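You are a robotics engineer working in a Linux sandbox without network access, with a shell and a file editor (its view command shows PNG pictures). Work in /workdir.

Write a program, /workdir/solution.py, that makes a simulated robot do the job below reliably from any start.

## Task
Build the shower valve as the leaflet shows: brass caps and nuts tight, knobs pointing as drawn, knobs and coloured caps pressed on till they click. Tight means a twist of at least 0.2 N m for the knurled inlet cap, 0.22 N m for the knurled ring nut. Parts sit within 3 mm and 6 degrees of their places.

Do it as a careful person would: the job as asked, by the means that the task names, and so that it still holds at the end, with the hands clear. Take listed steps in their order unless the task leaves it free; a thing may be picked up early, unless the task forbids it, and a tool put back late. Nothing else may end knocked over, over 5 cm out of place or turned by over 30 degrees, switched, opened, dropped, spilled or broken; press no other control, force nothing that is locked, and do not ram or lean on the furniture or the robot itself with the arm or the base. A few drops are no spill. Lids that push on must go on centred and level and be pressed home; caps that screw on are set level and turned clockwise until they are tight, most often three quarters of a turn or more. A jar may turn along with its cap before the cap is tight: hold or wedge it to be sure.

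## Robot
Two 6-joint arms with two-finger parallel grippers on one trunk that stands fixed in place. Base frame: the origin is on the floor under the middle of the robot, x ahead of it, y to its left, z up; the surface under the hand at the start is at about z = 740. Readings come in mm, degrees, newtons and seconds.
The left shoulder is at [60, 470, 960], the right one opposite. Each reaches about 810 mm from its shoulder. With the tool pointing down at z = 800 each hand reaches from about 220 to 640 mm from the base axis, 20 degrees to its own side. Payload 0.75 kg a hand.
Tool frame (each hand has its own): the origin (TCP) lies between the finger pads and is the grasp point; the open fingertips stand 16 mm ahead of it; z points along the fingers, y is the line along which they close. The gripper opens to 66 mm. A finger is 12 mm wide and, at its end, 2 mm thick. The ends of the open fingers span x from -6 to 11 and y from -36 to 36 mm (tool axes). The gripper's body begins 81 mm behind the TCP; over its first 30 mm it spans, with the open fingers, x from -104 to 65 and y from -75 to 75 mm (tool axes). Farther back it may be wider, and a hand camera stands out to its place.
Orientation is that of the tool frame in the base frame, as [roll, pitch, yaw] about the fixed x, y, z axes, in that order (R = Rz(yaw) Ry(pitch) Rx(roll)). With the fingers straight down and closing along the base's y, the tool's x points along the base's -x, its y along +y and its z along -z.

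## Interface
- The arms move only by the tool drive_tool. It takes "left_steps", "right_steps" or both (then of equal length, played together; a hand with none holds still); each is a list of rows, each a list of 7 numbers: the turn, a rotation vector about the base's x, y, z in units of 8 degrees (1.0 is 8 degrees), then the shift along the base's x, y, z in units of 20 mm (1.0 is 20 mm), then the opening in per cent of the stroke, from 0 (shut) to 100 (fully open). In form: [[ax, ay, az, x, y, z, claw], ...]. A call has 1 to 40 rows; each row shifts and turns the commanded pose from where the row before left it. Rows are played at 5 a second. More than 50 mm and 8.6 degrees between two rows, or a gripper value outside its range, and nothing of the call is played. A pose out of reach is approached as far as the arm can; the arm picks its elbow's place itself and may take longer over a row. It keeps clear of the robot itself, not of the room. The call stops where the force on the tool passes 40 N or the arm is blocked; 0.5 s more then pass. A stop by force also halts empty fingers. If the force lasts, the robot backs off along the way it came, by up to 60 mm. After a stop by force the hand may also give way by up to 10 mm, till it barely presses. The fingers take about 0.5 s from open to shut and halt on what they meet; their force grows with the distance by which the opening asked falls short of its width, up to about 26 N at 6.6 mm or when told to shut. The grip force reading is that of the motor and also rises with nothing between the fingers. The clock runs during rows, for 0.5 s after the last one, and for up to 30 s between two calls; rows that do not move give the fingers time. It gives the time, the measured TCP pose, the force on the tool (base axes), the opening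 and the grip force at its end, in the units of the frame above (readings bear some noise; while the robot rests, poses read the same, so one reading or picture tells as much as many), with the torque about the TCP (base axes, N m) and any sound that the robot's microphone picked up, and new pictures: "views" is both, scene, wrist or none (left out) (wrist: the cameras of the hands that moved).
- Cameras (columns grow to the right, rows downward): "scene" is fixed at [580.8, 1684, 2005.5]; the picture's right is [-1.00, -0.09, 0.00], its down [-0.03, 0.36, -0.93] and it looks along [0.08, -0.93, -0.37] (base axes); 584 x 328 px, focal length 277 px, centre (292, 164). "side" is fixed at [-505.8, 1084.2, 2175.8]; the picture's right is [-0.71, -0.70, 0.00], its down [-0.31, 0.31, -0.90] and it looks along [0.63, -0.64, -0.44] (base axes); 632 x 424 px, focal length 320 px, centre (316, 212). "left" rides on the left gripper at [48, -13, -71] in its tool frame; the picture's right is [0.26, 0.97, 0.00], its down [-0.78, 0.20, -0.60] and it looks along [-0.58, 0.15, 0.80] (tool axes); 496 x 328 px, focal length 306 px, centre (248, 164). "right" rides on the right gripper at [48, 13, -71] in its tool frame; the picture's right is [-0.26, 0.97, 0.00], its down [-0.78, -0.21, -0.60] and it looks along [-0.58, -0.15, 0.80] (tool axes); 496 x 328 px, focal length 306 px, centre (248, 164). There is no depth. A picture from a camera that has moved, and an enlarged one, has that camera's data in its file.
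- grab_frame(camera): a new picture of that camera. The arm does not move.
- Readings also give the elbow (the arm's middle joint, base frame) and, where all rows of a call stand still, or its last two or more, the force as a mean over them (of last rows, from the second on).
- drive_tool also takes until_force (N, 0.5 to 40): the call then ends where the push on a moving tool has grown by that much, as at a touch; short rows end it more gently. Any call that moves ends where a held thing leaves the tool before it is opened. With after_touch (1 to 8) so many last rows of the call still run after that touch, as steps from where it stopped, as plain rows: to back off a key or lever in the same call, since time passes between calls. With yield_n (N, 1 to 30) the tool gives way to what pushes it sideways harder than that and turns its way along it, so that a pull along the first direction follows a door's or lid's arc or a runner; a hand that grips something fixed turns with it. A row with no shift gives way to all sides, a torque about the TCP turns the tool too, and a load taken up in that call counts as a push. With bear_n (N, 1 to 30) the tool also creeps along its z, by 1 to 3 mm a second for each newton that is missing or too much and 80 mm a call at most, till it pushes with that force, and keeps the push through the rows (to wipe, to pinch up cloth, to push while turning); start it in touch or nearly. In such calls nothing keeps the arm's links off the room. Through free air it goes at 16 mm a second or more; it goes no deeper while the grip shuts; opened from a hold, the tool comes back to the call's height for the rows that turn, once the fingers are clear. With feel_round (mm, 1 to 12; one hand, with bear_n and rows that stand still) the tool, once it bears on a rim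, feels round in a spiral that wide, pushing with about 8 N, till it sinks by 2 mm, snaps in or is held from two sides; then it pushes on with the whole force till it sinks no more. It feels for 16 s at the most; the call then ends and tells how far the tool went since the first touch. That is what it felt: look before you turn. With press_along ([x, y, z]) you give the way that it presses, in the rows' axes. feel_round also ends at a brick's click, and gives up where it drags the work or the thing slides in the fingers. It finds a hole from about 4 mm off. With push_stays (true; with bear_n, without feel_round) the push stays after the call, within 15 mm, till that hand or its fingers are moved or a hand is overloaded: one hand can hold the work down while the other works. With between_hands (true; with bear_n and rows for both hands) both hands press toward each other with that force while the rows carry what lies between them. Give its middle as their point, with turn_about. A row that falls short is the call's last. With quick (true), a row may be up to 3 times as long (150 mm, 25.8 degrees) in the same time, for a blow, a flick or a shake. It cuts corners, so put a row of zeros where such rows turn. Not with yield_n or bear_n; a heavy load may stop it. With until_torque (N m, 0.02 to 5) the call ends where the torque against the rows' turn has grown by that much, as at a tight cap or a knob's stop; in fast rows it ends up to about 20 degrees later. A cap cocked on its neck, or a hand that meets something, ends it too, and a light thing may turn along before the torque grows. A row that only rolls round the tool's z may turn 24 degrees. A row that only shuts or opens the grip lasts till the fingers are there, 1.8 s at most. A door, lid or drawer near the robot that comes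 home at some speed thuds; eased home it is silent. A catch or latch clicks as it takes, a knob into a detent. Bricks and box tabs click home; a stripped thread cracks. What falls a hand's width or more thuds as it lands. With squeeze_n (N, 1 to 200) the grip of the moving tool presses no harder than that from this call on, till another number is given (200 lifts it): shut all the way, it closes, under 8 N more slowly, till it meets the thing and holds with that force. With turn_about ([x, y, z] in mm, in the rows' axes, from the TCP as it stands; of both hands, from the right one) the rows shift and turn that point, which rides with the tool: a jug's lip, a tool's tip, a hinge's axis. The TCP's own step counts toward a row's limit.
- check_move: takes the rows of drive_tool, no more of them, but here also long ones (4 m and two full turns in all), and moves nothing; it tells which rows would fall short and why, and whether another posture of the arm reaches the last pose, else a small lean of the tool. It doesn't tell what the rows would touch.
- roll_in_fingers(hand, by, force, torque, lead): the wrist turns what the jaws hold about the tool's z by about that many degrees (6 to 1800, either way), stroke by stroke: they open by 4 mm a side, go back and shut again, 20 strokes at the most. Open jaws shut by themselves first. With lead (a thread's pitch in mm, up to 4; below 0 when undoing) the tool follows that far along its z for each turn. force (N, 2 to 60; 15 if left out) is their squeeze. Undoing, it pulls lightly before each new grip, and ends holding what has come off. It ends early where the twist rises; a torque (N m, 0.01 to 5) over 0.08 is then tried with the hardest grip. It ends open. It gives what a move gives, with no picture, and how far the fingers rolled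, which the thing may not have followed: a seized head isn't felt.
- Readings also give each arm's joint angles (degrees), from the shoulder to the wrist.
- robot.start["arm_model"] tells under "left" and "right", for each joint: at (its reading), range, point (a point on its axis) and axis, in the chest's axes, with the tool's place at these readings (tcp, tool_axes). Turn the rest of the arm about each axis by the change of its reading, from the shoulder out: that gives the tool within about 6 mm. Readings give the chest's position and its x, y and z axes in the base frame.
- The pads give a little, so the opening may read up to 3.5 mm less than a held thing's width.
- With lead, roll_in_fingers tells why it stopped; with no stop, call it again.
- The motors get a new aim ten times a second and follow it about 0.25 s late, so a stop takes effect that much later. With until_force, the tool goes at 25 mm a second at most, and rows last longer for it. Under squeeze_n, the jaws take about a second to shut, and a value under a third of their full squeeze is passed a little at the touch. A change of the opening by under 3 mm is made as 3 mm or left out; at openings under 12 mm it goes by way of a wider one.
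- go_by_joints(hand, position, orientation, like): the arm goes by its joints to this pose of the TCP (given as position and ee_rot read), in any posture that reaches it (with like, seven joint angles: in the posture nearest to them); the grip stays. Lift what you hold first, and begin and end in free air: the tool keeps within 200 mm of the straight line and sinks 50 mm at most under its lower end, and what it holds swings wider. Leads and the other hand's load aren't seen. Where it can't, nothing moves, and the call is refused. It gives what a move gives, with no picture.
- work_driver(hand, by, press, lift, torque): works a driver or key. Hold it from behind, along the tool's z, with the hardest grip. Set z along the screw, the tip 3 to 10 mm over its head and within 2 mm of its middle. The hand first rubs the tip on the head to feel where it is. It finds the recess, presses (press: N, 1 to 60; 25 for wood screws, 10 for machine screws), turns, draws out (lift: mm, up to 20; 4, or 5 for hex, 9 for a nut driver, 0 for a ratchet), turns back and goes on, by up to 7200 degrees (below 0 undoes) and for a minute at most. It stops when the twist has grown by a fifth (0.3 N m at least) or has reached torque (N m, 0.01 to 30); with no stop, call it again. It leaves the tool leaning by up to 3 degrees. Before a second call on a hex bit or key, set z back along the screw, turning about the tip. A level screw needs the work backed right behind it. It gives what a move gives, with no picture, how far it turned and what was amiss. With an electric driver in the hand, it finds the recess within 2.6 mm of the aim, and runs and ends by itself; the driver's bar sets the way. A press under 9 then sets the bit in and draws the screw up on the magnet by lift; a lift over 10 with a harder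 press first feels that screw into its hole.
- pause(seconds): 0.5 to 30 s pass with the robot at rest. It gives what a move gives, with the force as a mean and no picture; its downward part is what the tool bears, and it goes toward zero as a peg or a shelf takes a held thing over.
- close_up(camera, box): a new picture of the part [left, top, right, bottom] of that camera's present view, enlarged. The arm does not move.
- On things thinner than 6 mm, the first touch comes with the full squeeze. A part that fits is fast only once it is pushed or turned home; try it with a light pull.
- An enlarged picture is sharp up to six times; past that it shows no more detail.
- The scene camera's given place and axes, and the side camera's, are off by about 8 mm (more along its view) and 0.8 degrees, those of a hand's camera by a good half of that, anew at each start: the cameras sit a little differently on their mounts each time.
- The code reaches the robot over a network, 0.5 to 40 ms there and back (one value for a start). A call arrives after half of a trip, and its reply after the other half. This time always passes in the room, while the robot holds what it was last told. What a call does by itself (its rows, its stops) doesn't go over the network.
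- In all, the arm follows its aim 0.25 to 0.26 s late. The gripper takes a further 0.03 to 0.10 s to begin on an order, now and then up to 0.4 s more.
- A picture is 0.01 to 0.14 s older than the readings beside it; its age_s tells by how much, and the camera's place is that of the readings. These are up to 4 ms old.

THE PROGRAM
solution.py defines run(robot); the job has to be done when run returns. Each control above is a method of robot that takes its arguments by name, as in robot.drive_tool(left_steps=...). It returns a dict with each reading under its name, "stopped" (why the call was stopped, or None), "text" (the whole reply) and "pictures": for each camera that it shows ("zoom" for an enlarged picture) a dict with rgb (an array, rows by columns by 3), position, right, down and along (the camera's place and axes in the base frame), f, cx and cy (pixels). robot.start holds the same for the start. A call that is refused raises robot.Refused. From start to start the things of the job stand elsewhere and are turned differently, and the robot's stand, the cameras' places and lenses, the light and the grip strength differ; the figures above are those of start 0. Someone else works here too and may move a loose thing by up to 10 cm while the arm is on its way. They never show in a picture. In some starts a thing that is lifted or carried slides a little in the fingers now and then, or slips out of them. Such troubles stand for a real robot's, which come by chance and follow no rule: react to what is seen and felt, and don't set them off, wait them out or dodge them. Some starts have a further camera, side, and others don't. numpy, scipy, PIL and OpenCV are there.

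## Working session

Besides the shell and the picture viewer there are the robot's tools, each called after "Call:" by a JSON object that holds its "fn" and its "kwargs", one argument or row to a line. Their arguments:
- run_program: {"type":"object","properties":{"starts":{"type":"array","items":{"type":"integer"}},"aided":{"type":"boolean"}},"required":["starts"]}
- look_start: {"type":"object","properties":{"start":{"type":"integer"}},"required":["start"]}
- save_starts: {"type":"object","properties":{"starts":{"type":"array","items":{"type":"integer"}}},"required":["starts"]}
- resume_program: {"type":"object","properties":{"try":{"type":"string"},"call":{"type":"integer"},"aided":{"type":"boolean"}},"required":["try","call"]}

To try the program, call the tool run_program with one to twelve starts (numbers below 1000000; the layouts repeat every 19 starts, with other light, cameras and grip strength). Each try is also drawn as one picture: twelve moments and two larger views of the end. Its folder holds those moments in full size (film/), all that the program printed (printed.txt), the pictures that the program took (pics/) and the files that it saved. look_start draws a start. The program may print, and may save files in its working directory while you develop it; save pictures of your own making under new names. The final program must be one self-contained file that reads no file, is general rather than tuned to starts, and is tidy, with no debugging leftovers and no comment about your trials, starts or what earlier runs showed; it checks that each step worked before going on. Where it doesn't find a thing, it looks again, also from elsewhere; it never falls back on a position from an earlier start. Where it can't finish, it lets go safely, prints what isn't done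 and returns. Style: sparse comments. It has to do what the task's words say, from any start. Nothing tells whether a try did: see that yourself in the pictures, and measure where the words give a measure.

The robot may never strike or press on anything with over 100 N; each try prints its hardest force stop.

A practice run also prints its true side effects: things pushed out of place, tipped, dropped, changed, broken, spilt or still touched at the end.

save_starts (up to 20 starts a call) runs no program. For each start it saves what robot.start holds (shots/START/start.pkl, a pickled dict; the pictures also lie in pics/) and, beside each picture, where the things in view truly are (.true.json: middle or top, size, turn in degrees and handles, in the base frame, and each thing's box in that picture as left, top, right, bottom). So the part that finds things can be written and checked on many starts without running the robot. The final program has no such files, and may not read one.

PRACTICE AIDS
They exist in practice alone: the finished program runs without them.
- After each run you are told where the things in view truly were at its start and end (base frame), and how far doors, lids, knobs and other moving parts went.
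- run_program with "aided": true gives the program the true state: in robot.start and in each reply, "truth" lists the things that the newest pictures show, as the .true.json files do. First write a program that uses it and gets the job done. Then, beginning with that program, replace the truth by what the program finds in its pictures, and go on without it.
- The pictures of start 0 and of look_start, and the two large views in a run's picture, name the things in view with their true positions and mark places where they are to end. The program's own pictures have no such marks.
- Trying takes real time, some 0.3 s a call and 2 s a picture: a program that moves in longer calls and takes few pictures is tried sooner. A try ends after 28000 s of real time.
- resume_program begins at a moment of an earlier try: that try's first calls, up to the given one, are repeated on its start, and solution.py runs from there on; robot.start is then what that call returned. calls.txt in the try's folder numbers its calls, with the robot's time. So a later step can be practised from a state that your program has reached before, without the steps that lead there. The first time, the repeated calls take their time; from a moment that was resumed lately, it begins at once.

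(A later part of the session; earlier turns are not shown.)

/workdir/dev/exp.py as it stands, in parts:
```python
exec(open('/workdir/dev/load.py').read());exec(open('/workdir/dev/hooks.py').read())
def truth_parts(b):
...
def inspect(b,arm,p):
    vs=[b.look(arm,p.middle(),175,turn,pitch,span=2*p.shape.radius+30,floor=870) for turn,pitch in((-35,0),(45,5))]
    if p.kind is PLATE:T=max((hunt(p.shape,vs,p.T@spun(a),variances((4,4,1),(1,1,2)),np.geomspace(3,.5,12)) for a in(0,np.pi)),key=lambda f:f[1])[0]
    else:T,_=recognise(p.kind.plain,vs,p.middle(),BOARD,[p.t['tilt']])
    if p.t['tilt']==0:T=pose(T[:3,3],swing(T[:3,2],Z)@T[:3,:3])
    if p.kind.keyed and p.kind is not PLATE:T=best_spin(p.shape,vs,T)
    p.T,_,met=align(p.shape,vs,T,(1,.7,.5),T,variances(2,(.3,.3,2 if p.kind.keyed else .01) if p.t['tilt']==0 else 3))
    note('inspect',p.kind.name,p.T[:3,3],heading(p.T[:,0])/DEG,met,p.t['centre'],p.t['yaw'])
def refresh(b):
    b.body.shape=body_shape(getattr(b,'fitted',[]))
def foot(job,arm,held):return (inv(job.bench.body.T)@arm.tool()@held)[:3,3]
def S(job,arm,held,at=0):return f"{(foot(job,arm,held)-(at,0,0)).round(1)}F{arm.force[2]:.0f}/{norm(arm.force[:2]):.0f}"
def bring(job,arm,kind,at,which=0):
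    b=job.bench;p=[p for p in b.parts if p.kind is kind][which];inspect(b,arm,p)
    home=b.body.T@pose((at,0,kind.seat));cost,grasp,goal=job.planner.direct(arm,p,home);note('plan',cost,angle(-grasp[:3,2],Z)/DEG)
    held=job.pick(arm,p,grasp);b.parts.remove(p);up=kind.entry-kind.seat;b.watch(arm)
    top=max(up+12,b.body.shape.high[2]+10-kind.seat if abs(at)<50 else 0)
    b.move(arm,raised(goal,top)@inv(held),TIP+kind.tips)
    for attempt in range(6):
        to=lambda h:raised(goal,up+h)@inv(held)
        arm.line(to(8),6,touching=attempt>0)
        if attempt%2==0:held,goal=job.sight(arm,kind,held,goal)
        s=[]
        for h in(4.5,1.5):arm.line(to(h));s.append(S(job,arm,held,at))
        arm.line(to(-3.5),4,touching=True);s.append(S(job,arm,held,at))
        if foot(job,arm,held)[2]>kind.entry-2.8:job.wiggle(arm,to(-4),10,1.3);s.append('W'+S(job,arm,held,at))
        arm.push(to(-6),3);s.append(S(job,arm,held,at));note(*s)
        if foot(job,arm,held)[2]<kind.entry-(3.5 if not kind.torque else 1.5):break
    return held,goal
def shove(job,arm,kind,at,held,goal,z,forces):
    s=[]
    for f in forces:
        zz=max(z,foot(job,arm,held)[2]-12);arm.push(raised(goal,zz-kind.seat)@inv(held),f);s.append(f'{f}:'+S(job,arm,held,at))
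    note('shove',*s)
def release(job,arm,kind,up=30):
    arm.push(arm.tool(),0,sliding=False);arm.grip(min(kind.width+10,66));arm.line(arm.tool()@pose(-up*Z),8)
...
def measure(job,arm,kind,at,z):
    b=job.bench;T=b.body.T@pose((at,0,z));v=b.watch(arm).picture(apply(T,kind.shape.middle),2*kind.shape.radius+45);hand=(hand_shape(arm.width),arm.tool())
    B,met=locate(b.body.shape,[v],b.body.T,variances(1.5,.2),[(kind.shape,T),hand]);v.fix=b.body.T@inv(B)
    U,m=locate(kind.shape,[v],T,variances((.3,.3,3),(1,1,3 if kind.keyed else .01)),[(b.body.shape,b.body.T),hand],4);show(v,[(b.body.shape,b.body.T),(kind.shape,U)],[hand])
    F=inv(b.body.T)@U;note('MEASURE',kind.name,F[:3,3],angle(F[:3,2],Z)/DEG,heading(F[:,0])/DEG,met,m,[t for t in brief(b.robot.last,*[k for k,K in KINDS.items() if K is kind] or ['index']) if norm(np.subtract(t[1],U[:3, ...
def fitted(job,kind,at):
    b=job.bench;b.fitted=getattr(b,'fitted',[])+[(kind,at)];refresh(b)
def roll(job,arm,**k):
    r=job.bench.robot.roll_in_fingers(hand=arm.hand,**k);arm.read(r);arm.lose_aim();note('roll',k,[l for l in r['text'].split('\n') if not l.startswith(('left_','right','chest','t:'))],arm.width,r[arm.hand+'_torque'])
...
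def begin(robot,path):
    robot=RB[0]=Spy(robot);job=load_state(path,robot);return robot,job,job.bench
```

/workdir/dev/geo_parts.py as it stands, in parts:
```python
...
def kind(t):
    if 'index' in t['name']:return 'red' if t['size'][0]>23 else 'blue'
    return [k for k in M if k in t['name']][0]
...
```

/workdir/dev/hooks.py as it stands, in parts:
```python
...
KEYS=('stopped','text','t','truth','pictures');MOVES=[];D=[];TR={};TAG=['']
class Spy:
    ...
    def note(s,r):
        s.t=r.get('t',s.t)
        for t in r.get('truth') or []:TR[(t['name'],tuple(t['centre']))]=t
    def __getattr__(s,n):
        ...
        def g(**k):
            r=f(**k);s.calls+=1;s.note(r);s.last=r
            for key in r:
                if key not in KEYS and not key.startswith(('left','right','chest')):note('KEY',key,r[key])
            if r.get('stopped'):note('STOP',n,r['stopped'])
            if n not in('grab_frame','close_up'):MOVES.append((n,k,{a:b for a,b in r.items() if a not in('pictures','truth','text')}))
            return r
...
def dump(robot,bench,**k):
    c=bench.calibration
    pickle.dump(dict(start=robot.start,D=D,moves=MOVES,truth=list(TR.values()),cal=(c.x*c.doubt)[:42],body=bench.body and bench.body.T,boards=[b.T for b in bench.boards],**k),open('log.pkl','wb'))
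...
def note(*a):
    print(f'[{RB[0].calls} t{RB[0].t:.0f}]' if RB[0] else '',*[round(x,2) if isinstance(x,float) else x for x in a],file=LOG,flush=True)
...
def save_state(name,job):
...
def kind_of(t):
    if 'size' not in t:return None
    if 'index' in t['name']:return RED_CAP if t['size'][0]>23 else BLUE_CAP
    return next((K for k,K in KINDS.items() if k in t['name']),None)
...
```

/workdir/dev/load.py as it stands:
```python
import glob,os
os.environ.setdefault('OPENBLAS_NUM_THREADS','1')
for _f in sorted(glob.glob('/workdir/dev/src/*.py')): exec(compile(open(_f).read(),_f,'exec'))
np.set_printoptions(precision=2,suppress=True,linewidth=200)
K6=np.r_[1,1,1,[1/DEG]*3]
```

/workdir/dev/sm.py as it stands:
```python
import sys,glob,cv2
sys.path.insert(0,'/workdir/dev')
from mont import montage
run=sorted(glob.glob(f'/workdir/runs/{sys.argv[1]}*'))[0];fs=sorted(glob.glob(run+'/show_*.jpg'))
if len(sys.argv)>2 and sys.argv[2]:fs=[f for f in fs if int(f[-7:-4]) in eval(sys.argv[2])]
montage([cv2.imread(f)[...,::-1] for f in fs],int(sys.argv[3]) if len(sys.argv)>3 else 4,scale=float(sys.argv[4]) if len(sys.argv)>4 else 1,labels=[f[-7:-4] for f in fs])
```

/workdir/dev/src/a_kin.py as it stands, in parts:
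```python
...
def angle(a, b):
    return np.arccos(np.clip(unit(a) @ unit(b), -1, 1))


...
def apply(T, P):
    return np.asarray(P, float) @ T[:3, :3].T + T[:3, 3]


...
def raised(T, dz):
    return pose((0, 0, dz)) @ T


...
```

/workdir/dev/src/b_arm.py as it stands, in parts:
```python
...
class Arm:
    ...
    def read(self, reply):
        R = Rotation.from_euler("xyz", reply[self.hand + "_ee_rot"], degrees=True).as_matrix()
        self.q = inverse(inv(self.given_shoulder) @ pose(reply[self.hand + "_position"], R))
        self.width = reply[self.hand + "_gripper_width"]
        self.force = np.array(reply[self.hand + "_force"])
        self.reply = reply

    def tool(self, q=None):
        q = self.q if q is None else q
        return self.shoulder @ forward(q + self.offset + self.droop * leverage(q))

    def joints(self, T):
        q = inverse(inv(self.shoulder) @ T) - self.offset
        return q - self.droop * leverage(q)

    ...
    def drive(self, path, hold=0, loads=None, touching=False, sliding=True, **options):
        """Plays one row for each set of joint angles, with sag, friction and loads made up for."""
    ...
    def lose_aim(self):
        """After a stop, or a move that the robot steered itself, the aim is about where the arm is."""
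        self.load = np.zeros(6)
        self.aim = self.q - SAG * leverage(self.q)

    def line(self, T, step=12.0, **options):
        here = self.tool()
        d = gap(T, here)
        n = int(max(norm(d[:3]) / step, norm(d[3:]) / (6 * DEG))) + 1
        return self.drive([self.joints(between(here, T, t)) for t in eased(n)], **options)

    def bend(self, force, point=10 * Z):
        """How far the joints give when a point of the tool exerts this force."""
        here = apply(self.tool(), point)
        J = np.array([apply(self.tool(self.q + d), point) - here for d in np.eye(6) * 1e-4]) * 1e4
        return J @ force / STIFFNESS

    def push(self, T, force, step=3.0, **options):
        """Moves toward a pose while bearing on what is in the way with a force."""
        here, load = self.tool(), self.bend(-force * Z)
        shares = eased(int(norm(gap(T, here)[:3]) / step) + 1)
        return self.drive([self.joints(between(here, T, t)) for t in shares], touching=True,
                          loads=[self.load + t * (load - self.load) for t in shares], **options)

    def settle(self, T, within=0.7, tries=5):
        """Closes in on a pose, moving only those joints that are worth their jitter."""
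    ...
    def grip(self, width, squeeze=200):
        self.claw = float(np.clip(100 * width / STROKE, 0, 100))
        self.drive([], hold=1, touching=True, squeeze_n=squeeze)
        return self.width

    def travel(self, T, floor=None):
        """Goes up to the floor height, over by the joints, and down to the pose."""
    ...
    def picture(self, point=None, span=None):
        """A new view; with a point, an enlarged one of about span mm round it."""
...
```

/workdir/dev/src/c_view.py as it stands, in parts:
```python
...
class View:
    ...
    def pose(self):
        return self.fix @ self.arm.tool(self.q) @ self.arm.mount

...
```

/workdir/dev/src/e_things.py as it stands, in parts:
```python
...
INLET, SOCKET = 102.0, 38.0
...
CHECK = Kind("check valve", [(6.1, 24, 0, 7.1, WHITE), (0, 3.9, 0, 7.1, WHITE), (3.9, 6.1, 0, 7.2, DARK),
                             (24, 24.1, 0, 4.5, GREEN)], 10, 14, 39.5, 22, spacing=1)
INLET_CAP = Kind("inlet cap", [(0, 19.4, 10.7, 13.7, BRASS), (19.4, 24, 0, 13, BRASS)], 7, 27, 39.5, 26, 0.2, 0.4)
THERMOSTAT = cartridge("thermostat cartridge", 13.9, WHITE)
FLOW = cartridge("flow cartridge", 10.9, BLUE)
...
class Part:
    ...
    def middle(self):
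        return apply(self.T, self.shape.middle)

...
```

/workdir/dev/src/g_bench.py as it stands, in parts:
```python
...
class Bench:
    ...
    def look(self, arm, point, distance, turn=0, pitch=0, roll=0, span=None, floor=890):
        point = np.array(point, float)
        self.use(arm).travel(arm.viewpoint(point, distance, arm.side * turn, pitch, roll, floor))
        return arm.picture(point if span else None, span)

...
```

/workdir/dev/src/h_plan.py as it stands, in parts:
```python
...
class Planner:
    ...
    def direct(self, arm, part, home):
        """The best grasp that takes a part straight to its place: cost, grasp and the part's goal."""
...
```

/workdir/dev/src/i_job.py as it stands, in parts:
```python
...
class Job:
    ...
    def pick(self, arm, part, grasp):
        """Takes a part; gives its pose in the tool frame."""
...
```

View /tmp/m.png

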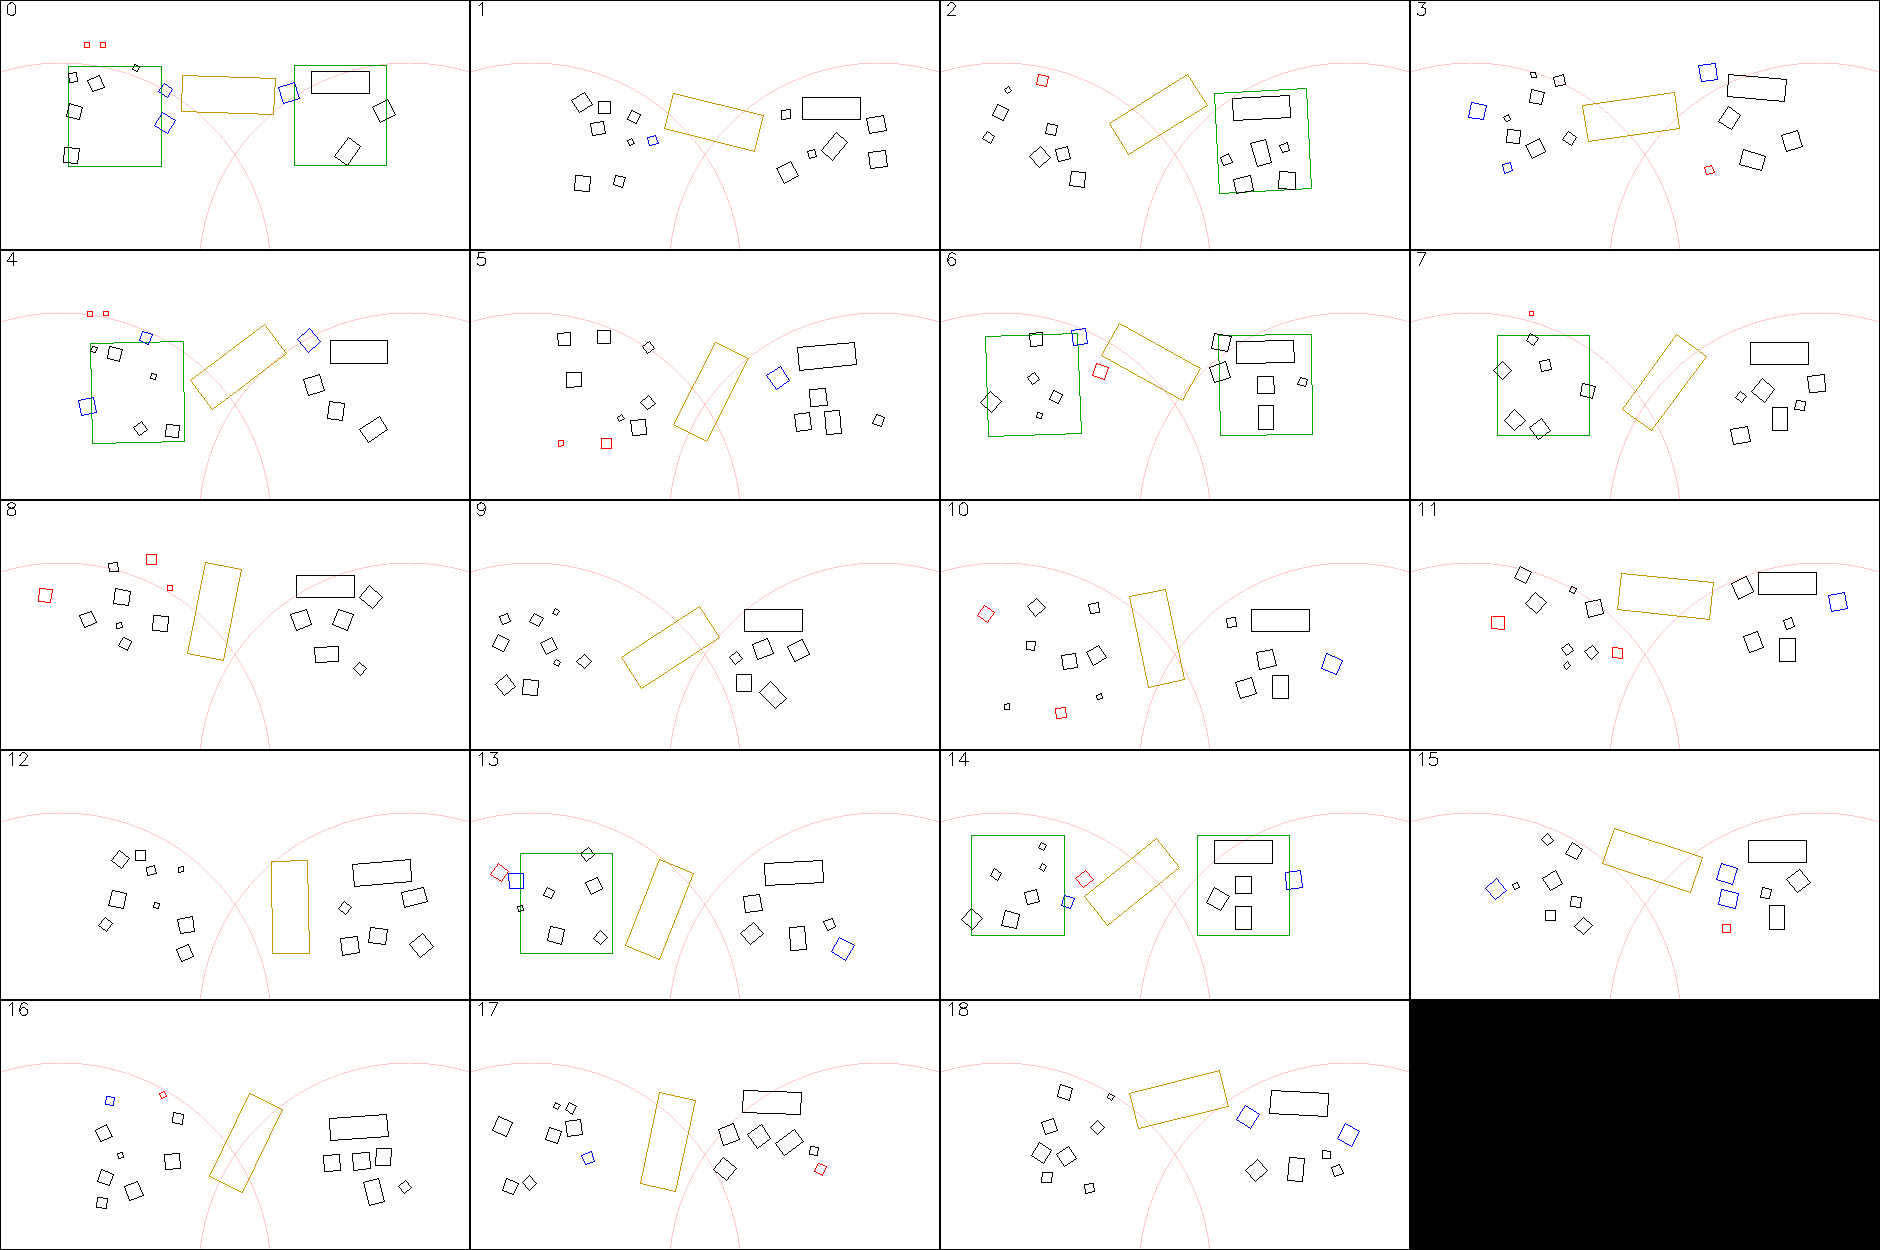

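```bash
cd /workdir/dev; python3 - <<'E'
import re
s=open('hooks.py').read()
s=s.replace("if key not in KEYS and not key.startswith(('left','right','chest')):note('KEY',key,r[key])","if key not in KEYS and not key.startswith(('left','right','chest','stop')) and 'cx and cy' not in str(r[key]):note('KEY',key,r[key])")
s=s.replace("note('STOP',n,r['stopped'])","note('STOP',n,r['stopped'][:110])")
open('hooks.py','w').write(s)
s=open('src/e_things.py').read()
s=s.replace("10, 14, 39.5, 22, spacing=1)","10, 14, 39.5, 26.2, spacing=1)").replace("7, 27, 39.5, 26, 0.2, 0.4)","7, 27, 39.5, 29, 0.2, 0.4)")
open('src/e_things.py','w').write(s)
s=open('exp.py').read()
s=s.replace("""    b=job.bench;p=[p for p in b.parts if p.kind is kind][which];inspect(b,arm,p)
    home=b.body.T@pose((at,0,kind.seat));cost,grasp,goal=job.planner.direct(arm,p,home);note('plan',cost,angle(-grasp[:3,2],Z)/DEG)
    held=job.pick(arm,p,grasp);b.parts.remove(p);""","""    b=job.bench;p=[p for p in b.parts if p.kind is kind][which]
    for k in range(3):
        inspect(b,arm,p)
        home=b.body.T@pose((at,0,kind.seat));cost,grasp,goal=job.planner.direct(arm,p,home);note('plan',cost,angle(-grasp[:3,2],Z)/DEG)
        try:held=job.pick(arm,p,grasp);break
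        except Trouble as e:
            note(e);b.look(arm,p.middle(),330,0,-10);others=[q.t['centre'] for q in b.parts if q is not p]
            t=min((t for t in b.robot.last['truth'] if kind_of(t) is kind and all(norm(np.subtract(t['centre'],c))>8 for c in others)),key=lambda t:norm(t['centre']-p.middle()))
            p.T[:3,3]+=np.subtract(t['centre'],p.t['centre']);p.t=t
    b.parts.remove(p);""")
s=s.replace("top=max(up+12,b.body.shape.high[2]+10-kind.seat if abs(at)<50 else 0)","top=max(up+22,b.body.shape.high[2]+10-kind.seat if abs(at)<50 else 0)")
s=s.replace("        arm.line(to(8),6,touching=attempt>0)\n","        arm.line(to(16 if kind is INLET_CAP else 8),6,touching=attempt>0)\n")
s=s.replace("for h in(4.5,1.5):","for h in(12.5,8,4.5,1.5)[0 if kind is INLET_CAP else 2:]:")
open('exp.py','w').write(s)
E
cat > ../solution.py <<'E'
exec(open('/workdir/dev/exp.py').read())
def run(robot):
    robot,job,b=begin(robot,'/workdir/runs/020_start9/state_check.pkl');L,R=b.arms;refresh(b)
    try:
        at=-INLET
        k=INLET_CAP;held,goal=bring(job,L,k,at,1);shove(job,L,k,at,held,goal,26,(3,3));job.tmp=held,goal;save_state('cap',job)
        L.push(L.tool(),0,sliding=False);roll(job,L,by=720,force=20,torque=.3,lead=1.5);note(S(job,L,held,at))
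        L.claw=60;L.line(L.tool()@pose(-30*Z));k.seat=measure(job,L,k,at,29);fitted(job,k,at)
        for k,at in((THERMOSTAT,-SOCKET),(FLOW,SOCKET)):
            held,goal=bring(job,L,k,at);shove(job,L,k,at,held,goal,33,(3,5,8,12,15));release(job,L,k,50);measure(job,L,k,at,foot(job,L,held)[2]-50);fitted(job,k,at)
        save_state('carts',job)
    finally: dump(robot,b)
E
```

```text
(no output)
```

Call:
{"fn": "resume_program", "kwargs": {
  "try": "020_start9",
  "call": 114,
  "aided": true
}}

```text
start 9: the program crashed; ended at 249 s after 43 calls; force stops 1, the hardest at 40 N; side effects: none; picture: runs/021_start9/film.png
truly, at the start (base frame, mm): shower valve body middle [397.0, 93.0, 770.0], turned -57.0 degrees; check valve insert middle [355.0, 399.0, 760.0], turned 147.0 degrees; chrome sleeve middle [393.0, -156.0, 770.0], turned -160.0 degrees; check valve insert middle [492.0, 402.0, 760.0], turned 56.0 degrees; chrome sleeve middle [390.0, -252.0, 770.0], turned -65.0 degrees; thermostat cartridge middle [408.0, 552.0, 780.0], turned 63.0 degrees; flow cartridge middle [402.0, 422.0, 780.0], turned 28.0 degrees; stop ring middle [473.0, 540.0, 753.0], turned -69.0 degrees; cover plate middle [470.0, -185.0, 760.0], turned -90.0 degrees; knurled inlet cap middle [471.0, 455.0, 760.0], turned 150.0 degrees; knurled inlet cap middle [359.0, 327.0, 760.0], turned -135.0 degrees; knurled ring nut middle [295.0, 539.0, 756.0], turned -141.0 degrees; knurled ring nut middle [289.0, 472.0, 756.0], turned -92.0 degrees; temperature knob middle [300.0, -105.0, 764.0], turned -90.0 degrees; lever knob middle [268.0, -184.0, 764.0], turned -45.0 degrees; index cap middle [368.0, -84.0, 755.0], turned -138.0 degrees
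truly, at the end (base frame, mm): shower valve body middle [397.0, 93.0, 770.0], turned -57.0 degrees; check valve insert middle [337.0, 176.0, 778.0], turned 119.0 degrees; chrome sleeve middle [393.0, -156.0, 770.0], turned -160.0 degrees; check valve insert middle [492.0, 402.0, 760.0], turned 56.0 degrees; chrome sleeve middle [390.0, -252.0, 770.0], turned -65.0 degrees; thermostat cartridge middle [436.0, 511.0, 766.0], turned 14.0 degrees; flow cartridge middle [402.0, 422.0, 780.0], turned 28.0 degrees; stop ring middle [473.0, 540.0, 753.0], turned -69.0 degrees; cover plate middle [470.0, -185.0, 760.0], turned -90.0 degrees; knurled inlet cap middle [471.0, 455.0, 760.0], turned 150.0 degrees; knurled inlet cap middle [337.0, 176.0, 784.0], turned -151.0 degrees; knurled ring nut middle [295.0, 539.0, 756.0], turned -141.0 degrees; knurled ring nut middle [289.0, 472.0, 756.0], turned -92.0 degrees; temperature knob middle [300.0, -105.0, 764.0], turned -90.0 degrees; lever knob middle [268.0, -184.0, 764.0], turned -45.0 degrees; index cap middle [368.0, -84.0, 755.0], turned -138.0 degrees
Traceback (most recent call last):
  File "solution.py", line 10, in run
    held,goal=bring(job,L,k,at);shove(job,L,k,at,held,goal,33,(3,5,8,12,15));release(job,L,k,50);measure(job,L,k,at,foot(job,L,held)[2]-50);fitted(job,k,at)
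              ~~~~~^^^^^^^^^^^^
  File "<string>", line 32, in bring
  File "/workdir/dev/src/g_bench.py", line 59, in move
    self.use(arm).travel(T, floor + hanging + 20)
    ~~~~~~~~~~~~~~~~~~~~^^^^^^^^^^^^^^^^^^^^^^^^^
  File "/workdir/dev/src/b_arm.py", line 169, in travel
    raise Trouble(f"the {self.hand} arm was stopped on its way: {self.reply['stopped']}")
<run_path>.Trouble: the left arm was stopped on its way: stopped in row 10 (left hand): the held thing left the tool; the commanded pose is now the measured one
```

```bash
cd /workdir/dev; ./lg 021 zzzz 420; python3 sm.py 021 "" 3 1
```

```text
116 KEY 3.16 times; it has an f, cx and cy of its own 
118 KEY 3.15 times; it has an f, cx and cy of its own 
118 inspect inlet cap [361.72 326.8 749.45] 0.18 0.43 [359.0, 327.0, 760.0] -135.0
118 plan 0.0 0.0
120 KEY 2.13 times; it has an f, cx and cy of its own 
120 pre inlet cap [-0.33 0.06 -0.84 0.27 0.58 0.] 0.43
124 grip 26.9 [0.24 -1.17 0.18 -0.28 0.26 -0.29]
128 KEY 1.45 times; it has an f, cx and cy of its own 
129 KEY 5.00 times; it has an f, cx and cy of its own 
129 body [-0.02 -0.16 -0.09 0.02 0.01 0.02] 0.5
129 body [-0.33 0.47 1.29 0.19 0.08 0.01] 0.3
129 held [-0.29 0.19 0.07 -0.15 -0.02 -0.] 0.45
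136 [2.5 -1. 53.5]F0/0 [1. -0.6 48.]F1/1 [-0.9 0.6 42.9]F-0/1 [1.4 1.5 41.3]F1/1 [2.6 1.8 40.]F9/1 W[0.1 0.5 36.2]F1/2 [-0.1 0.4 35.4]F9/5
138 shove 3:[1.2 0.7 33.]F18/9 3:[1.4 0.7 32.6]F17/9
138 STATE cap call 138
140 KEY fingers rolled 720.0
140 KEY strokes 6
140 roll {'by': 720, 'force': 20, 'torque': 0.3, 'lead': 1.5} ['stops so far: 1, the hardest at 40 N', 'fingers rolled: 720.0', 'strokes: 6'] 42.0 [-0.03, -0.04, 0.03]
140 [-3.1 -2.3 31.]F-1/0
142 KEY 5.00 times; it has an f, cx and cy of its own 
142 MEASURE inlet cap [-102.06 -0.05 32.85] 0.49 -0.0 0.26 0.38 [('knurled inlet cap', [337.0, 176.0, 784.0], -151.0, 0, [773.0, 796.0])]
144 KEY 1.92 times; it has an f, cx and cy of its own 
146 KEY 1.91 times; it has an f, cx and cy of its own 
146 inspect thermostat cartridge [411.38 551.08 747.38] 62.74 0.32 [408.0, 552.0, 780.0] 63.0
146 plan 0.11 0.0
148 KEY 1.55 times; it has an f, cx and cy of its own 
148 pre thermostat cartridge [0.24 -0.22 0.53 -0.13 0.03 0.7] 0.43
155 grip 23.8 [-0.56 0.23 -0.38 0.08 -0.32 0.04]
157 KEY heard thud
157 STOP drive_tool stopped in row 10 (left hand): the held thing left the tool; the commanded pose is now the measured one
```

View /tmp/m.png

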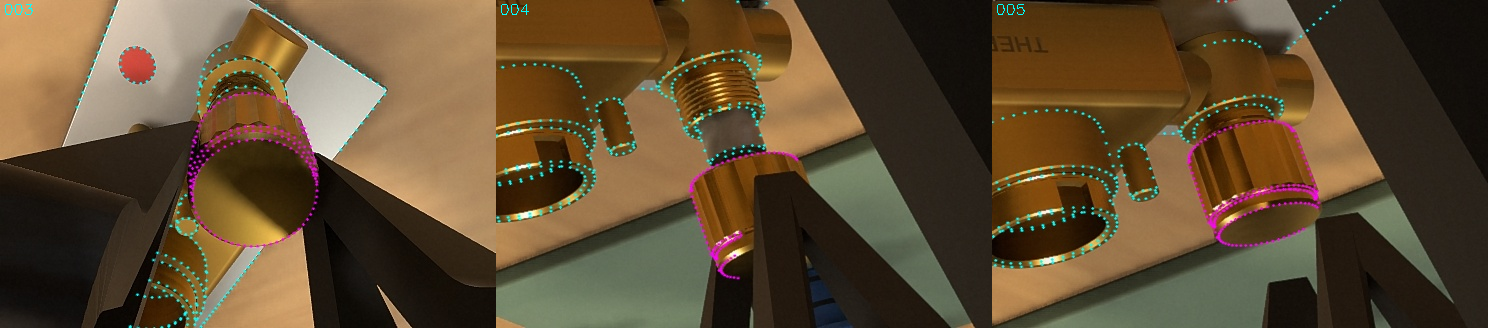

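```bash
cd /workdir; ls runs/021_start9 runs/021_start9/film | head -40; tail -30 runs/021_start9/calls.txt | cut -c1-200 | head -14; ls runs/00[2-7]*/ | head -60
```

```text
runs/021_start9:
calls.txt
film
film.png
log.pkl
log.txt
pics
printed.txt
show_003.jpg
show_004.jpg
show_005.jpg
solution.py
state_cap.pkl

runs/021_start9/film:
00_86s.png
01_91s.png
02_103s.png
03_110s.png
04_118s.png
05_133s.png
06_141s.png
07_157s.png
08_165s.png
09_174s.png
10_239s.png
11_249s.png
128 164.2 s close_up
129 164.2 s close_up
130 165.4 s drive_tool
131 166.1 s drive_tool
132 166.8 s drive_tool
133 167.5 s drive_tool
134 168.8 s drive_tool
135 171.9 s drive_tool
136 172.6 s drive_tool
137 174.4 s drive_tool
138 175.9 s drive_tool
139 176.6 s drive_tool
140 226.5 s roll_in_fingers
141 228.0 s drive_tool
runs/002_start0/:
calls.txt
film
film.png
pics
printed.txt
solution.py

runs/003_start0/:
calls.txt
film
film.png
pics
printed.txt
solution.py

runs/004_start0/:
calls.txt
film
film.png
m.png
pics
printed.txt
solution.py

runs/005_start0/:
calls.txt
film
film.png
log.pkl
pics
printed.txt
solution.py

runs/006_start0/:
calls.txt
film
film.png
log.pkl
pics
printed.txt
solution.py

runs/007_start0/:
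calls.txt
film
film.png
log.pkl
pics
printed.txt
solution.py
```

View /workdir/runs/021_start9/film.png

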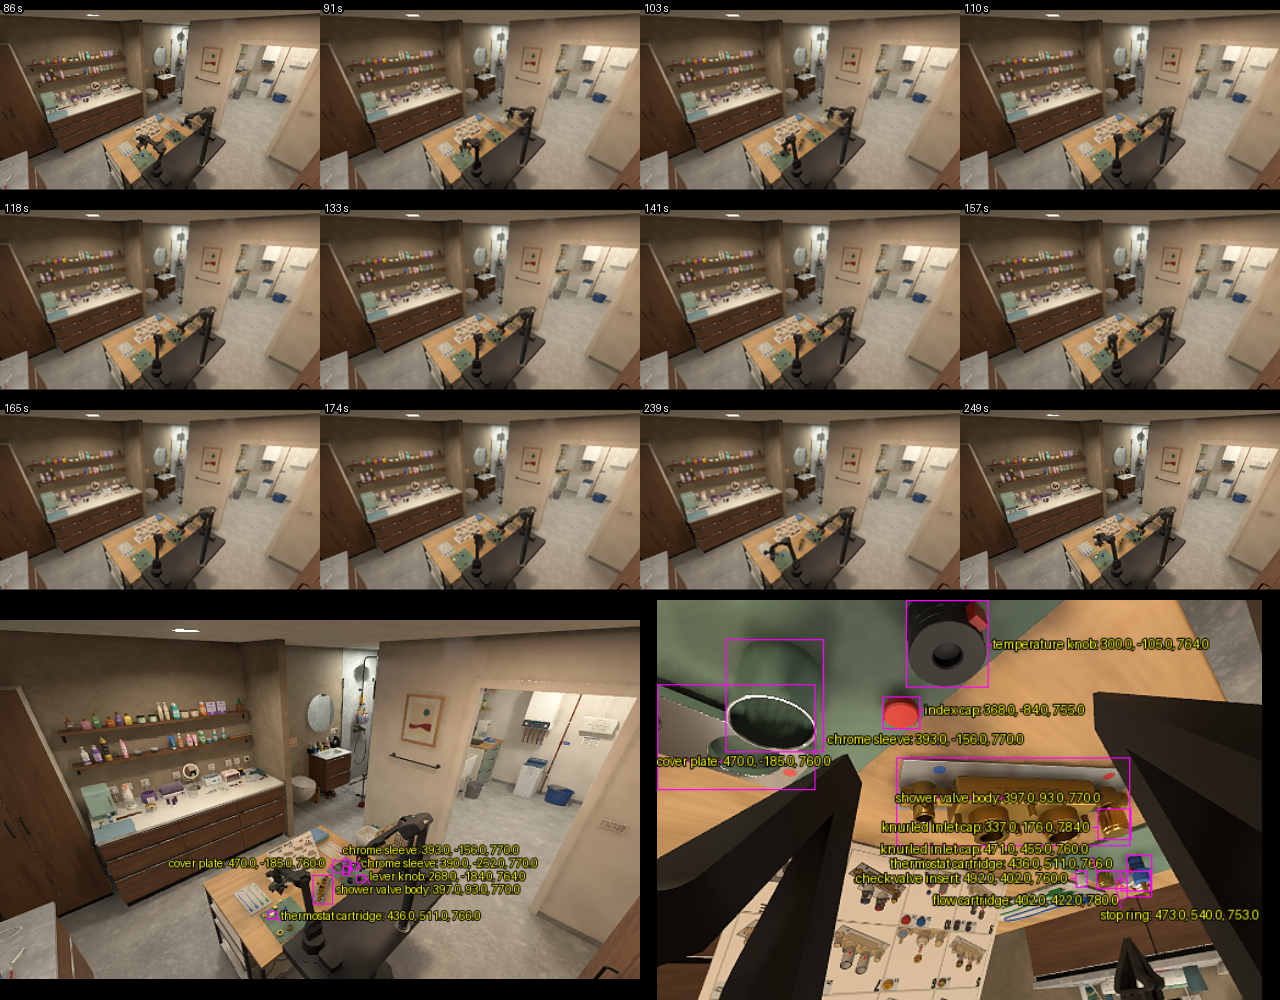

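```bash
cd /workdir; ls runs/004_start0/pics runs/003_start0/pics | tr '\n' ' '; python3 -c "
import cv2;print(cv2.imread('runs/004_start0/m.png').shape)"
```

```text
runs/003_start0/pics: 000_left.json 000_left.png 000_right.json 000_right.png 000_scene.json 000_scene.png 000_side.json 000_side.png 002_right.json 002_right.png 003_zoom.json 003_zoom.png 004_zoom.json 004_zoom.png 005_zoom.json 005_zoom.png 006_zoom.json 006_zoom.png 007_zoom.json 007_zoom.png 008_zoom.json 008_zoom.png 009_zoom.json 009_zoom.png 010_zoom.json 010_zoom.png 011_zoom.json 011_zoom.png 012_zoom.json 012_zoom.png 013_zoom.json 013_zoom.png 014_zoom.json 014_zoom.png  runs/004_start0/pics: 000_left.json 000_left.png 000_right.json 000_right.png 000_scene.json 000_scene.png 000_side.json 000_side.png 002_right.json 002_right.png 003_zoom.json 003_zoom.png 004_zoom.json 004_zoom.png 005_zoom.json 005_zoom.png 007_right.json 007_right.png 008_zoom.json 008_zoom.png 009_zoom.json 009_zoom.png 010_zoom.json 010_zoom.png 013_right.json 013_right.png 014_zoom.json 014_zoom.png 015_zoom.json 015_zoom.png 016_zoom.json 016_zoom.png (984, 1488, 3)
```

View /workdir/runs/004_start0/m.png

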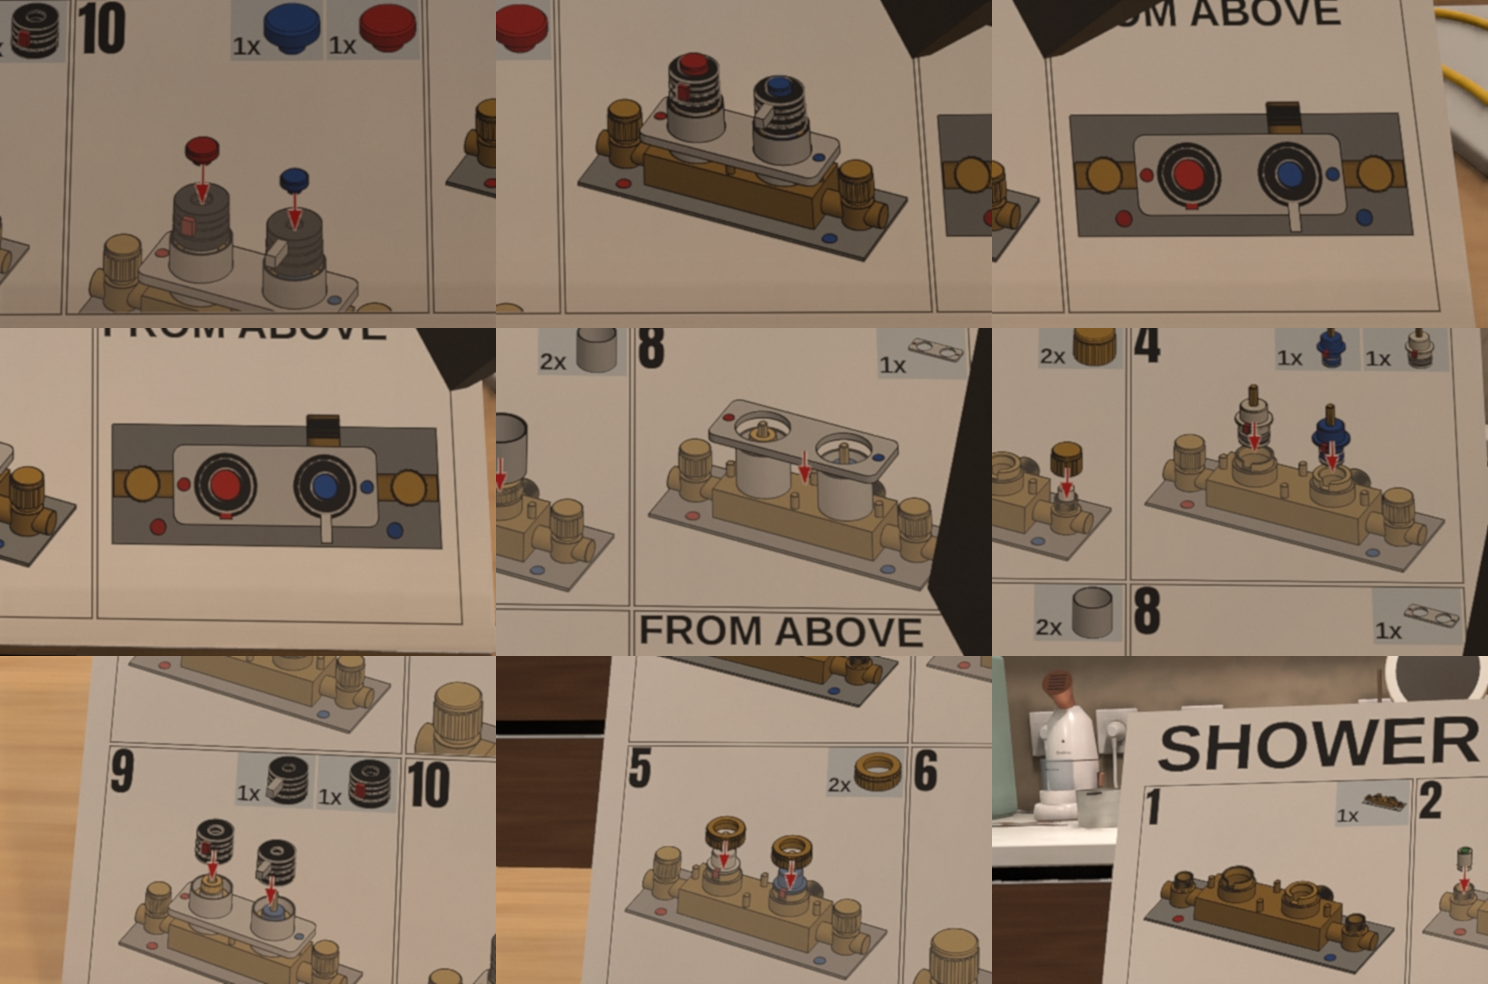

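```bash
cd /workdir/dev; sed -i "s/'cx and cy' not in str(r\[key\])/'cx and cy' not in str(r[key]) and not key.startswith('enlarg')/" hooks.py; grep -n "KEY" hooks.py | cut -c1-250; cat >> exp.py <<'E'
def tr(job,arm,name,near):
    b=job.bench;o=b.arms[arm is b.arms[0]];o.picture();P=apply(b.body.T,(near,0,0))[:2]
    t=min((t for t in b.robot.last['truth'] if name in t['name']),key=lambda t:norm(t['centre'][:2]-P));return f"{t['centre']}y{t['yaw']:.0f}t{t['tilt']}z{t['foot_top_z']}"
def twist(job,arm,deg,force,dz=0,**k):
    q=arm.joints(raised(arm.tool(),dz));n=int(abs(deg)/8)+1;load=arm.bend(-force*Z);q0=arm.q.copy()
    arm.drive([q0+(q-q0+np.eye(6)[5]*deg*DEG)*t for t in np.arange(1,n+1)/n],loads=[load]*n,touching=True,sliding=False,**k)
    return f"{(arm.q-q0)[5]/DEG:.0f}deg T{arm.reply[arm.hand+'_torque'][2]:.2f}"
E
cat > ../solution.py <<'E'
exec(open('/workdir/dev/exp.py').read())
def run(robot):
    robot,job,b=begin(robot,'/workdir/runs/021_start9/state_cap.pkl');L,R=b.arms;refresh(b);held,goal=job.tmp
    try:
        at=-INLET;k=INLET_CAP;note(tr(job,L,'inlet',at),L.q/DEG)
        L.push(L.tool(),0,sliding=False);L.grip(42);note(tr(job,L,'inlet',at))
        T=pose(apply(b.body.T,(at,0,32.7+8+TIP)),DOWN);q=L.joints(T);q[5]=-150*DEG;T=L.tool(q)
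        L.line(raised(L.tool(),20));L.travel(raised(T,20));L.line(raised(T,4));L.line(T);L.settle(T,.8,3);held=inv(L.tool())@b.body.T@pose((at,0,32.7));note(L.grip(0),S(job,L,held,at),tr(job,L,'inlet',at))
        for f in(0,0,8,8,15,15):
            note(f,twist(job,L,50,f),S(job,L,held,at),tr(job,L,'inlet',at))
        L.push(L.tool(),0,sliding=False);L.grip(42);note(tr(job,L,'inlet',at))
        for i in range(3):
            L.travel(raised(T,0));L.settle(T,.8,3);L.grip(0)
            for j in range(3):
                note(twist(job,L,100,8,until_torque=.35),S(job,L,held,at),tr(job,L,'inlet',at))
                if L.reply['stopped']:return
            L.push(L.tool(),0,sliding=False);L.grip(42)
    finally: dump(robot,b)
E
```

```text
3:KEYS=('stopped','text','t','truth','pictures');MOVES=[];D=[];TR={};TAG=['']
15:                if key not in KEYS and not key.startswith(('left','right','chest','stop')) and 'cx and cy' not in str(r[key]) and not key.startswith('enlarg'):note('KEY',key,r[key])
```

Call:
{"fn": "resume_program", "kwargs": {
  "try": "021_start9",
  "call": 138,
  "aided": true
}}

```text
start 9: the program ran to its end; ended at 271 s after 65 calls; force stops 0; side effects: sv cap1 is still touched; picture: runs/022_start9/film.png
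truly, at the start (base frame, mm): shower valve body middle [397.0, 93.0, 770.0], turned -57.0 degrees; check valve insert middle [355.0, 399.0, 760.0], turned 147.0 degrees; chrome sleeve middle [393.0, -156.0, 770.0], turned -160.0 degrees; check valve insert middle [492.0, 402.0, 760.0], turned 56.0 degrees; chrome sleeve middle [390.0, -252.0, 770.0], turned -65.0 degrees; thermostat cartridge middle [408.0, 552.0, 780.0], turned 63.0 degrees; flow cartridge middle [402.0, 422.0, 780.0], turned 28.0 degrees; stop ring middle [473.0, 540.0, 753.0], turned -69.0 degrees; cover plate middle [470.0, -185.0, 760.0], turned -90.0 degrees; knurled inlet cap middle [471.0, 455.0, 760.0], turned 150.0 degrees; knurled inlet cap middle [359.0, 327.0, 760.0], turned -135.0 degrees; knurled ring nut middle [295.0, 539.0, 756.0], turned -141.0 degrees; knurled ring nut middle [289.0, 472.0, 756.0], turned -92.0 degrees; temperature knob middle [300.0, -105.0, 764.0], turned -90.0 degrees; lever knob middle [268.0, -184.0, 764.0], turned -45.0 degrees; index cap middle [368.0, -84.0, 755.0], turned -138.0 degrees
truly, at the end (base frame, mm): shower valve body middle [387.0, 100.0, 770.0], turned -54.0 degrees; check valve insert middle [324.0, 180.0, 778.0], turned 122.0 degrees; chrome sleeve middle [393.0, -156.0, 770.0], turned -160.0 degrees; check valve insert middle [492.0, 402.0, 760.0], turned 56.0 degrees; chrome sleeve middle [390.0, -252.0, 770.0], turned -65.0 degrees; thermostat cartridge middle [408.0, 552.0, 780.0], turned 63.0 degrees; flow cartridge middle [402.0, 422.0, 780.0], turned 28.0 degrees; stop ring middle [473.0, 540.0, 753.0], turned -69.0 degrees; cover plate middle [470.0, -185.0, 760.0], turned -90.0 degrees; knurled inlet cap middle [471.0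, 455.0, 760.0], turned 150.0 degrees; knurled inlet cap middle [324.0, 180.0, 782.0], turned 169.0 degrees; knurled ring nut middle [295.0, 539.0, 756.0], turned -141.0 degrees; knurled ring nut middle [289.0, 472.0, 756.0], turned -92.0 degrees; temperature knob middle [300.0, -105.0, 764.0], turned -90.0 degrees; lever knob middle [268.0, -184.0, 764.0], turned -45.0 degrees; index cap middle [368.0, -84.0, 755.0], turned -138.0 degrees
```

```bash
cd /workdir/dev; ./lg 022 "cx and cy" 260
```

```text
139 KEY taken 
139 [338.0, 177.0, 787.0]y-148t0z[775.0, 798.0] [-46.48 27.09 106.1 1.05 47.27 -4.3]
142 KEY taken 
142 [338.0, 177.0, 787.0]y-148t0z[775.0, 798.0]
151 KEY taken 
151 26.9 [0.2 0. 32.9]F0/5 [337.0, 176.0, 787.0]y-148t0z[775.0, 799.0]
153 KEY taken 
153 0 49deg T0.02 [0.7 0.2 32.9]F2/2 [337.0, 177.0, 787.0]y163t0z[775.0, 798.0]
155 KEY taken 
155 0 50deg T0.04 [0.4 -0.3 32.5]F1/6 [337.0, 177.0, 786.0]y114t0z[775.0, 798.0]
157 KEY taken 
157 8 50deg T0.04 [0.2 -0.2 32.4]F6/2 [337.0, 177.0, 786.0]y64t0z[774.0, 798.0]
159 KEY taken 
159 8 50deg T0.02 [-0.3 -0.3 32.3]F-1/5 [337.0, 177.0, 786.0]y15t0z[774.0, 798.0]
161 KEY taken 
161 15 50deg T0.05 [-0.5 0.3 31.9]F5/8 [337.0, 177.0, 786.0]y-34t0z[774.0, 798.0]
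163 KEY taken 
163 15 50deg T0.02 [0.3 0.7 31.6]F8/5 [337.0, 177.0, 786.0]y-83t0z[774.0, 797.0]
166 KEY taken 
166 [337.0, 177.0, 786.0]y-82t0z[774.0, 797.0]
174 KEY taken 
174 99deg T0.04 [0.5 0.5 31.4]F12/1 [337.0, 177.0, 785.0]y179t0z[773.0, 797.0]
176 KEY taken 
176 99deg T0.04 [-0.2 -0.2 30.9]F0/5 [337.0, 177.0, 785.0]y80t0z[773.0, 797.0]
178 KEY taken 
178 99deg T0.05 [-0.4 0.4 30.4]F6/5 [337.0, 177.0, 784.0]y-18t0z[773.0, 796.0]
186 KEY taken 
186 99deg T0.09 [0.7 0.6 31.8]F11/3 [337.0, 177.0, 784.0]y-117t0z[772.0, 796.0]
188 KEY taken 
188 100deg T0.03 [0. -0.3 31.4]F7/4 [337.0, 177.0, 784.0]y143t0z[772.0, 795.0]
190 KEY taken 
190 100deg T0.05 [-0.6 0.3 30.6]F3/5 [337.0, 177.0, 783.0]y44t0z[771.0, 795.0]
199 KEY taken 
199 99deg T0.06 [0.7 0.8 30.]F0/3 [337.0, 177.0, 783.0]y-56t0z[771.0, 794.0]
201 KEY taken 
201 99deg T0.08 [0.2 -0.9 29.3]F10/3 [337.0, 177.0, 782.0]y-155t0z[771.0, 794.0]
202 STOP drive_tool stopped in row 13 (left hand): the held thing left the tool; the commanded pose is now the measured one
203 KEY taken 
203 99deg T0.00 [3.9 4.6 29.5]F-0/3 [324.0, 180.0, 782.0]y169t0z[770.0, 794.0]
```

```bash
cd /workdir/dev; sed -i "s/and not key.startswith('enlarg')/and not key.startswith(('enlarg','taken'))/" hooks.py
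cat > ../solution.py <<'E'
exec(open('/workdir/dev/exp.py').read())
def run(robot):
    robot,job,b=begin(robot,'/workdir/runs/021_start9/state_cap.pkl');L,R=b.arms;refresh(b);L.lose_aim();L.claw=0
    try:
        at=-INLET;k=INLET_CAP;held=inv(L.tool())@b.body.T@pose((at,0,30.7));note(robot.start['text'][-1:],tr(job,L,'inlet',at),L.q/DEG)
        L.grip(42);L.line(raised(L.tool(),3));T=pose(apply(b.body.T,(at,0,30.7+7+TIP)),DOWN);q=L.joints(T);q[5]=-60*DEG;T=L.tool(q);L.travel(T);L.settle(T,.8,3);L.grip(0)
        for j in range(16):
            note(twist(job,L,5,0),S(job,L,held,at),L.width,tr(job,L,'inlet',at))
            if L.reply['stopped']:return
    finally: dump(robot,b)
E
```

```text
(no output)
```

Call:
{"fn": "resume_program", "kwargs": {
  "try": "022_start9",
  "call": 201,
  "aided": true
}}

```text
start 9: the program ran to its end; ended at 287 s after 40 calls; force stops 0; side effects: sv cap1 is still touched; picture: runs/023_start9/film.png
truly, at the start (base frame, mm): shower valve body middle [397.0, 93.0, 770.0], turned -57.0 degrees; check valve insert middle [355.0, 399.0, 760.0], turned 147.0 degrees; chrome sleeve middle [393.0, -156.0, 770.0], turned -160.0 degrees; check valve insert middle [492.0, 402.0, 760.0], turned 56.0 degrees; chrome sleeve middle [390.0, -252.0, 770.0], turned -65.0 degrees; thermostat cartridge middle [408.0, 552.0, 780.0], turned 63.0 degrees; flow cartridge middle [402.0, 422.0, 780.0], turned 28.0 degrees; stop ring middle [473.0, 540.0, 753.0], turned -69.0 degrees; cover plate middle [470.0, -185.0, 760.0], turned -90.0 degrees; knurled inlet cap middle [471.0, 455.0, 760.0], turned 150.0 degrees; knurled inlet cap middle [359.0, 327.0, 760.0], turned -135.0 degrees; knurled ring nut middle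 [295.0, 539.0, 756.0], turned -141.0 degrees; knurled ring nut middle [289.0, 472.0, 756.0], turned -92.0 degrees; temperature knob middle [300.0, -105.0, 764.0], turned -90.0 degrees; lever knob middle [268.0, -184.0, 764.0], turned -45.0 degrees; index cap middle [368.0, -84.0, 755.0], turned -138.0 degrees
truly, at the end (base frame, mm): shower valve body middle [397.0, 93.0, 770.0], turned -57.0 degrees; chrome sleeve middle [393.0, -156.0, 770.0], turned -160.0 degrees; check valve insert middle [492.0, 402.0, 760.0], turned 56.0 degrees; chrome sleeve middle [390.0, -252.0, 770.0], turned -65.0 degrees; thermostat cartridge middle [408.0, 552.0, 780.0], turned 63.0 degrees; flow cartridge middle [402.0, 422.0, 780.0], turned 28.0 degrees; stop ring middle [473.0, 540.0, 753.0], turned -69.0 degrees; cover plate middle [470.0, -185.0, 760.0], turned -90.0 degrees; knurled inlet cap middle [471.0, 455.0, 760.0], turned 150.0 degrees; knurled inlet cap middle [337.0, 176.0, 782.0], turned 164.0 degrees; knurled ring nut middle [295.0, 539.0, 756.0], turned -141.0 degrees; knurled ring nut middle [289.0, 472.0, 756.0], turned -92.0 degrees; temperature knob middle [300.0, -105.0, 764.0], turned -90.0 degrees; lever knob middle [268.0, -184.0, 764.0], turned -45.0 degrees; index cap middle [368.0, -84.0, 755.0], turned -138.0 degrees; valve trim board middle [380.0, -185.0, 748.0], turned -90.0 degrees
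```

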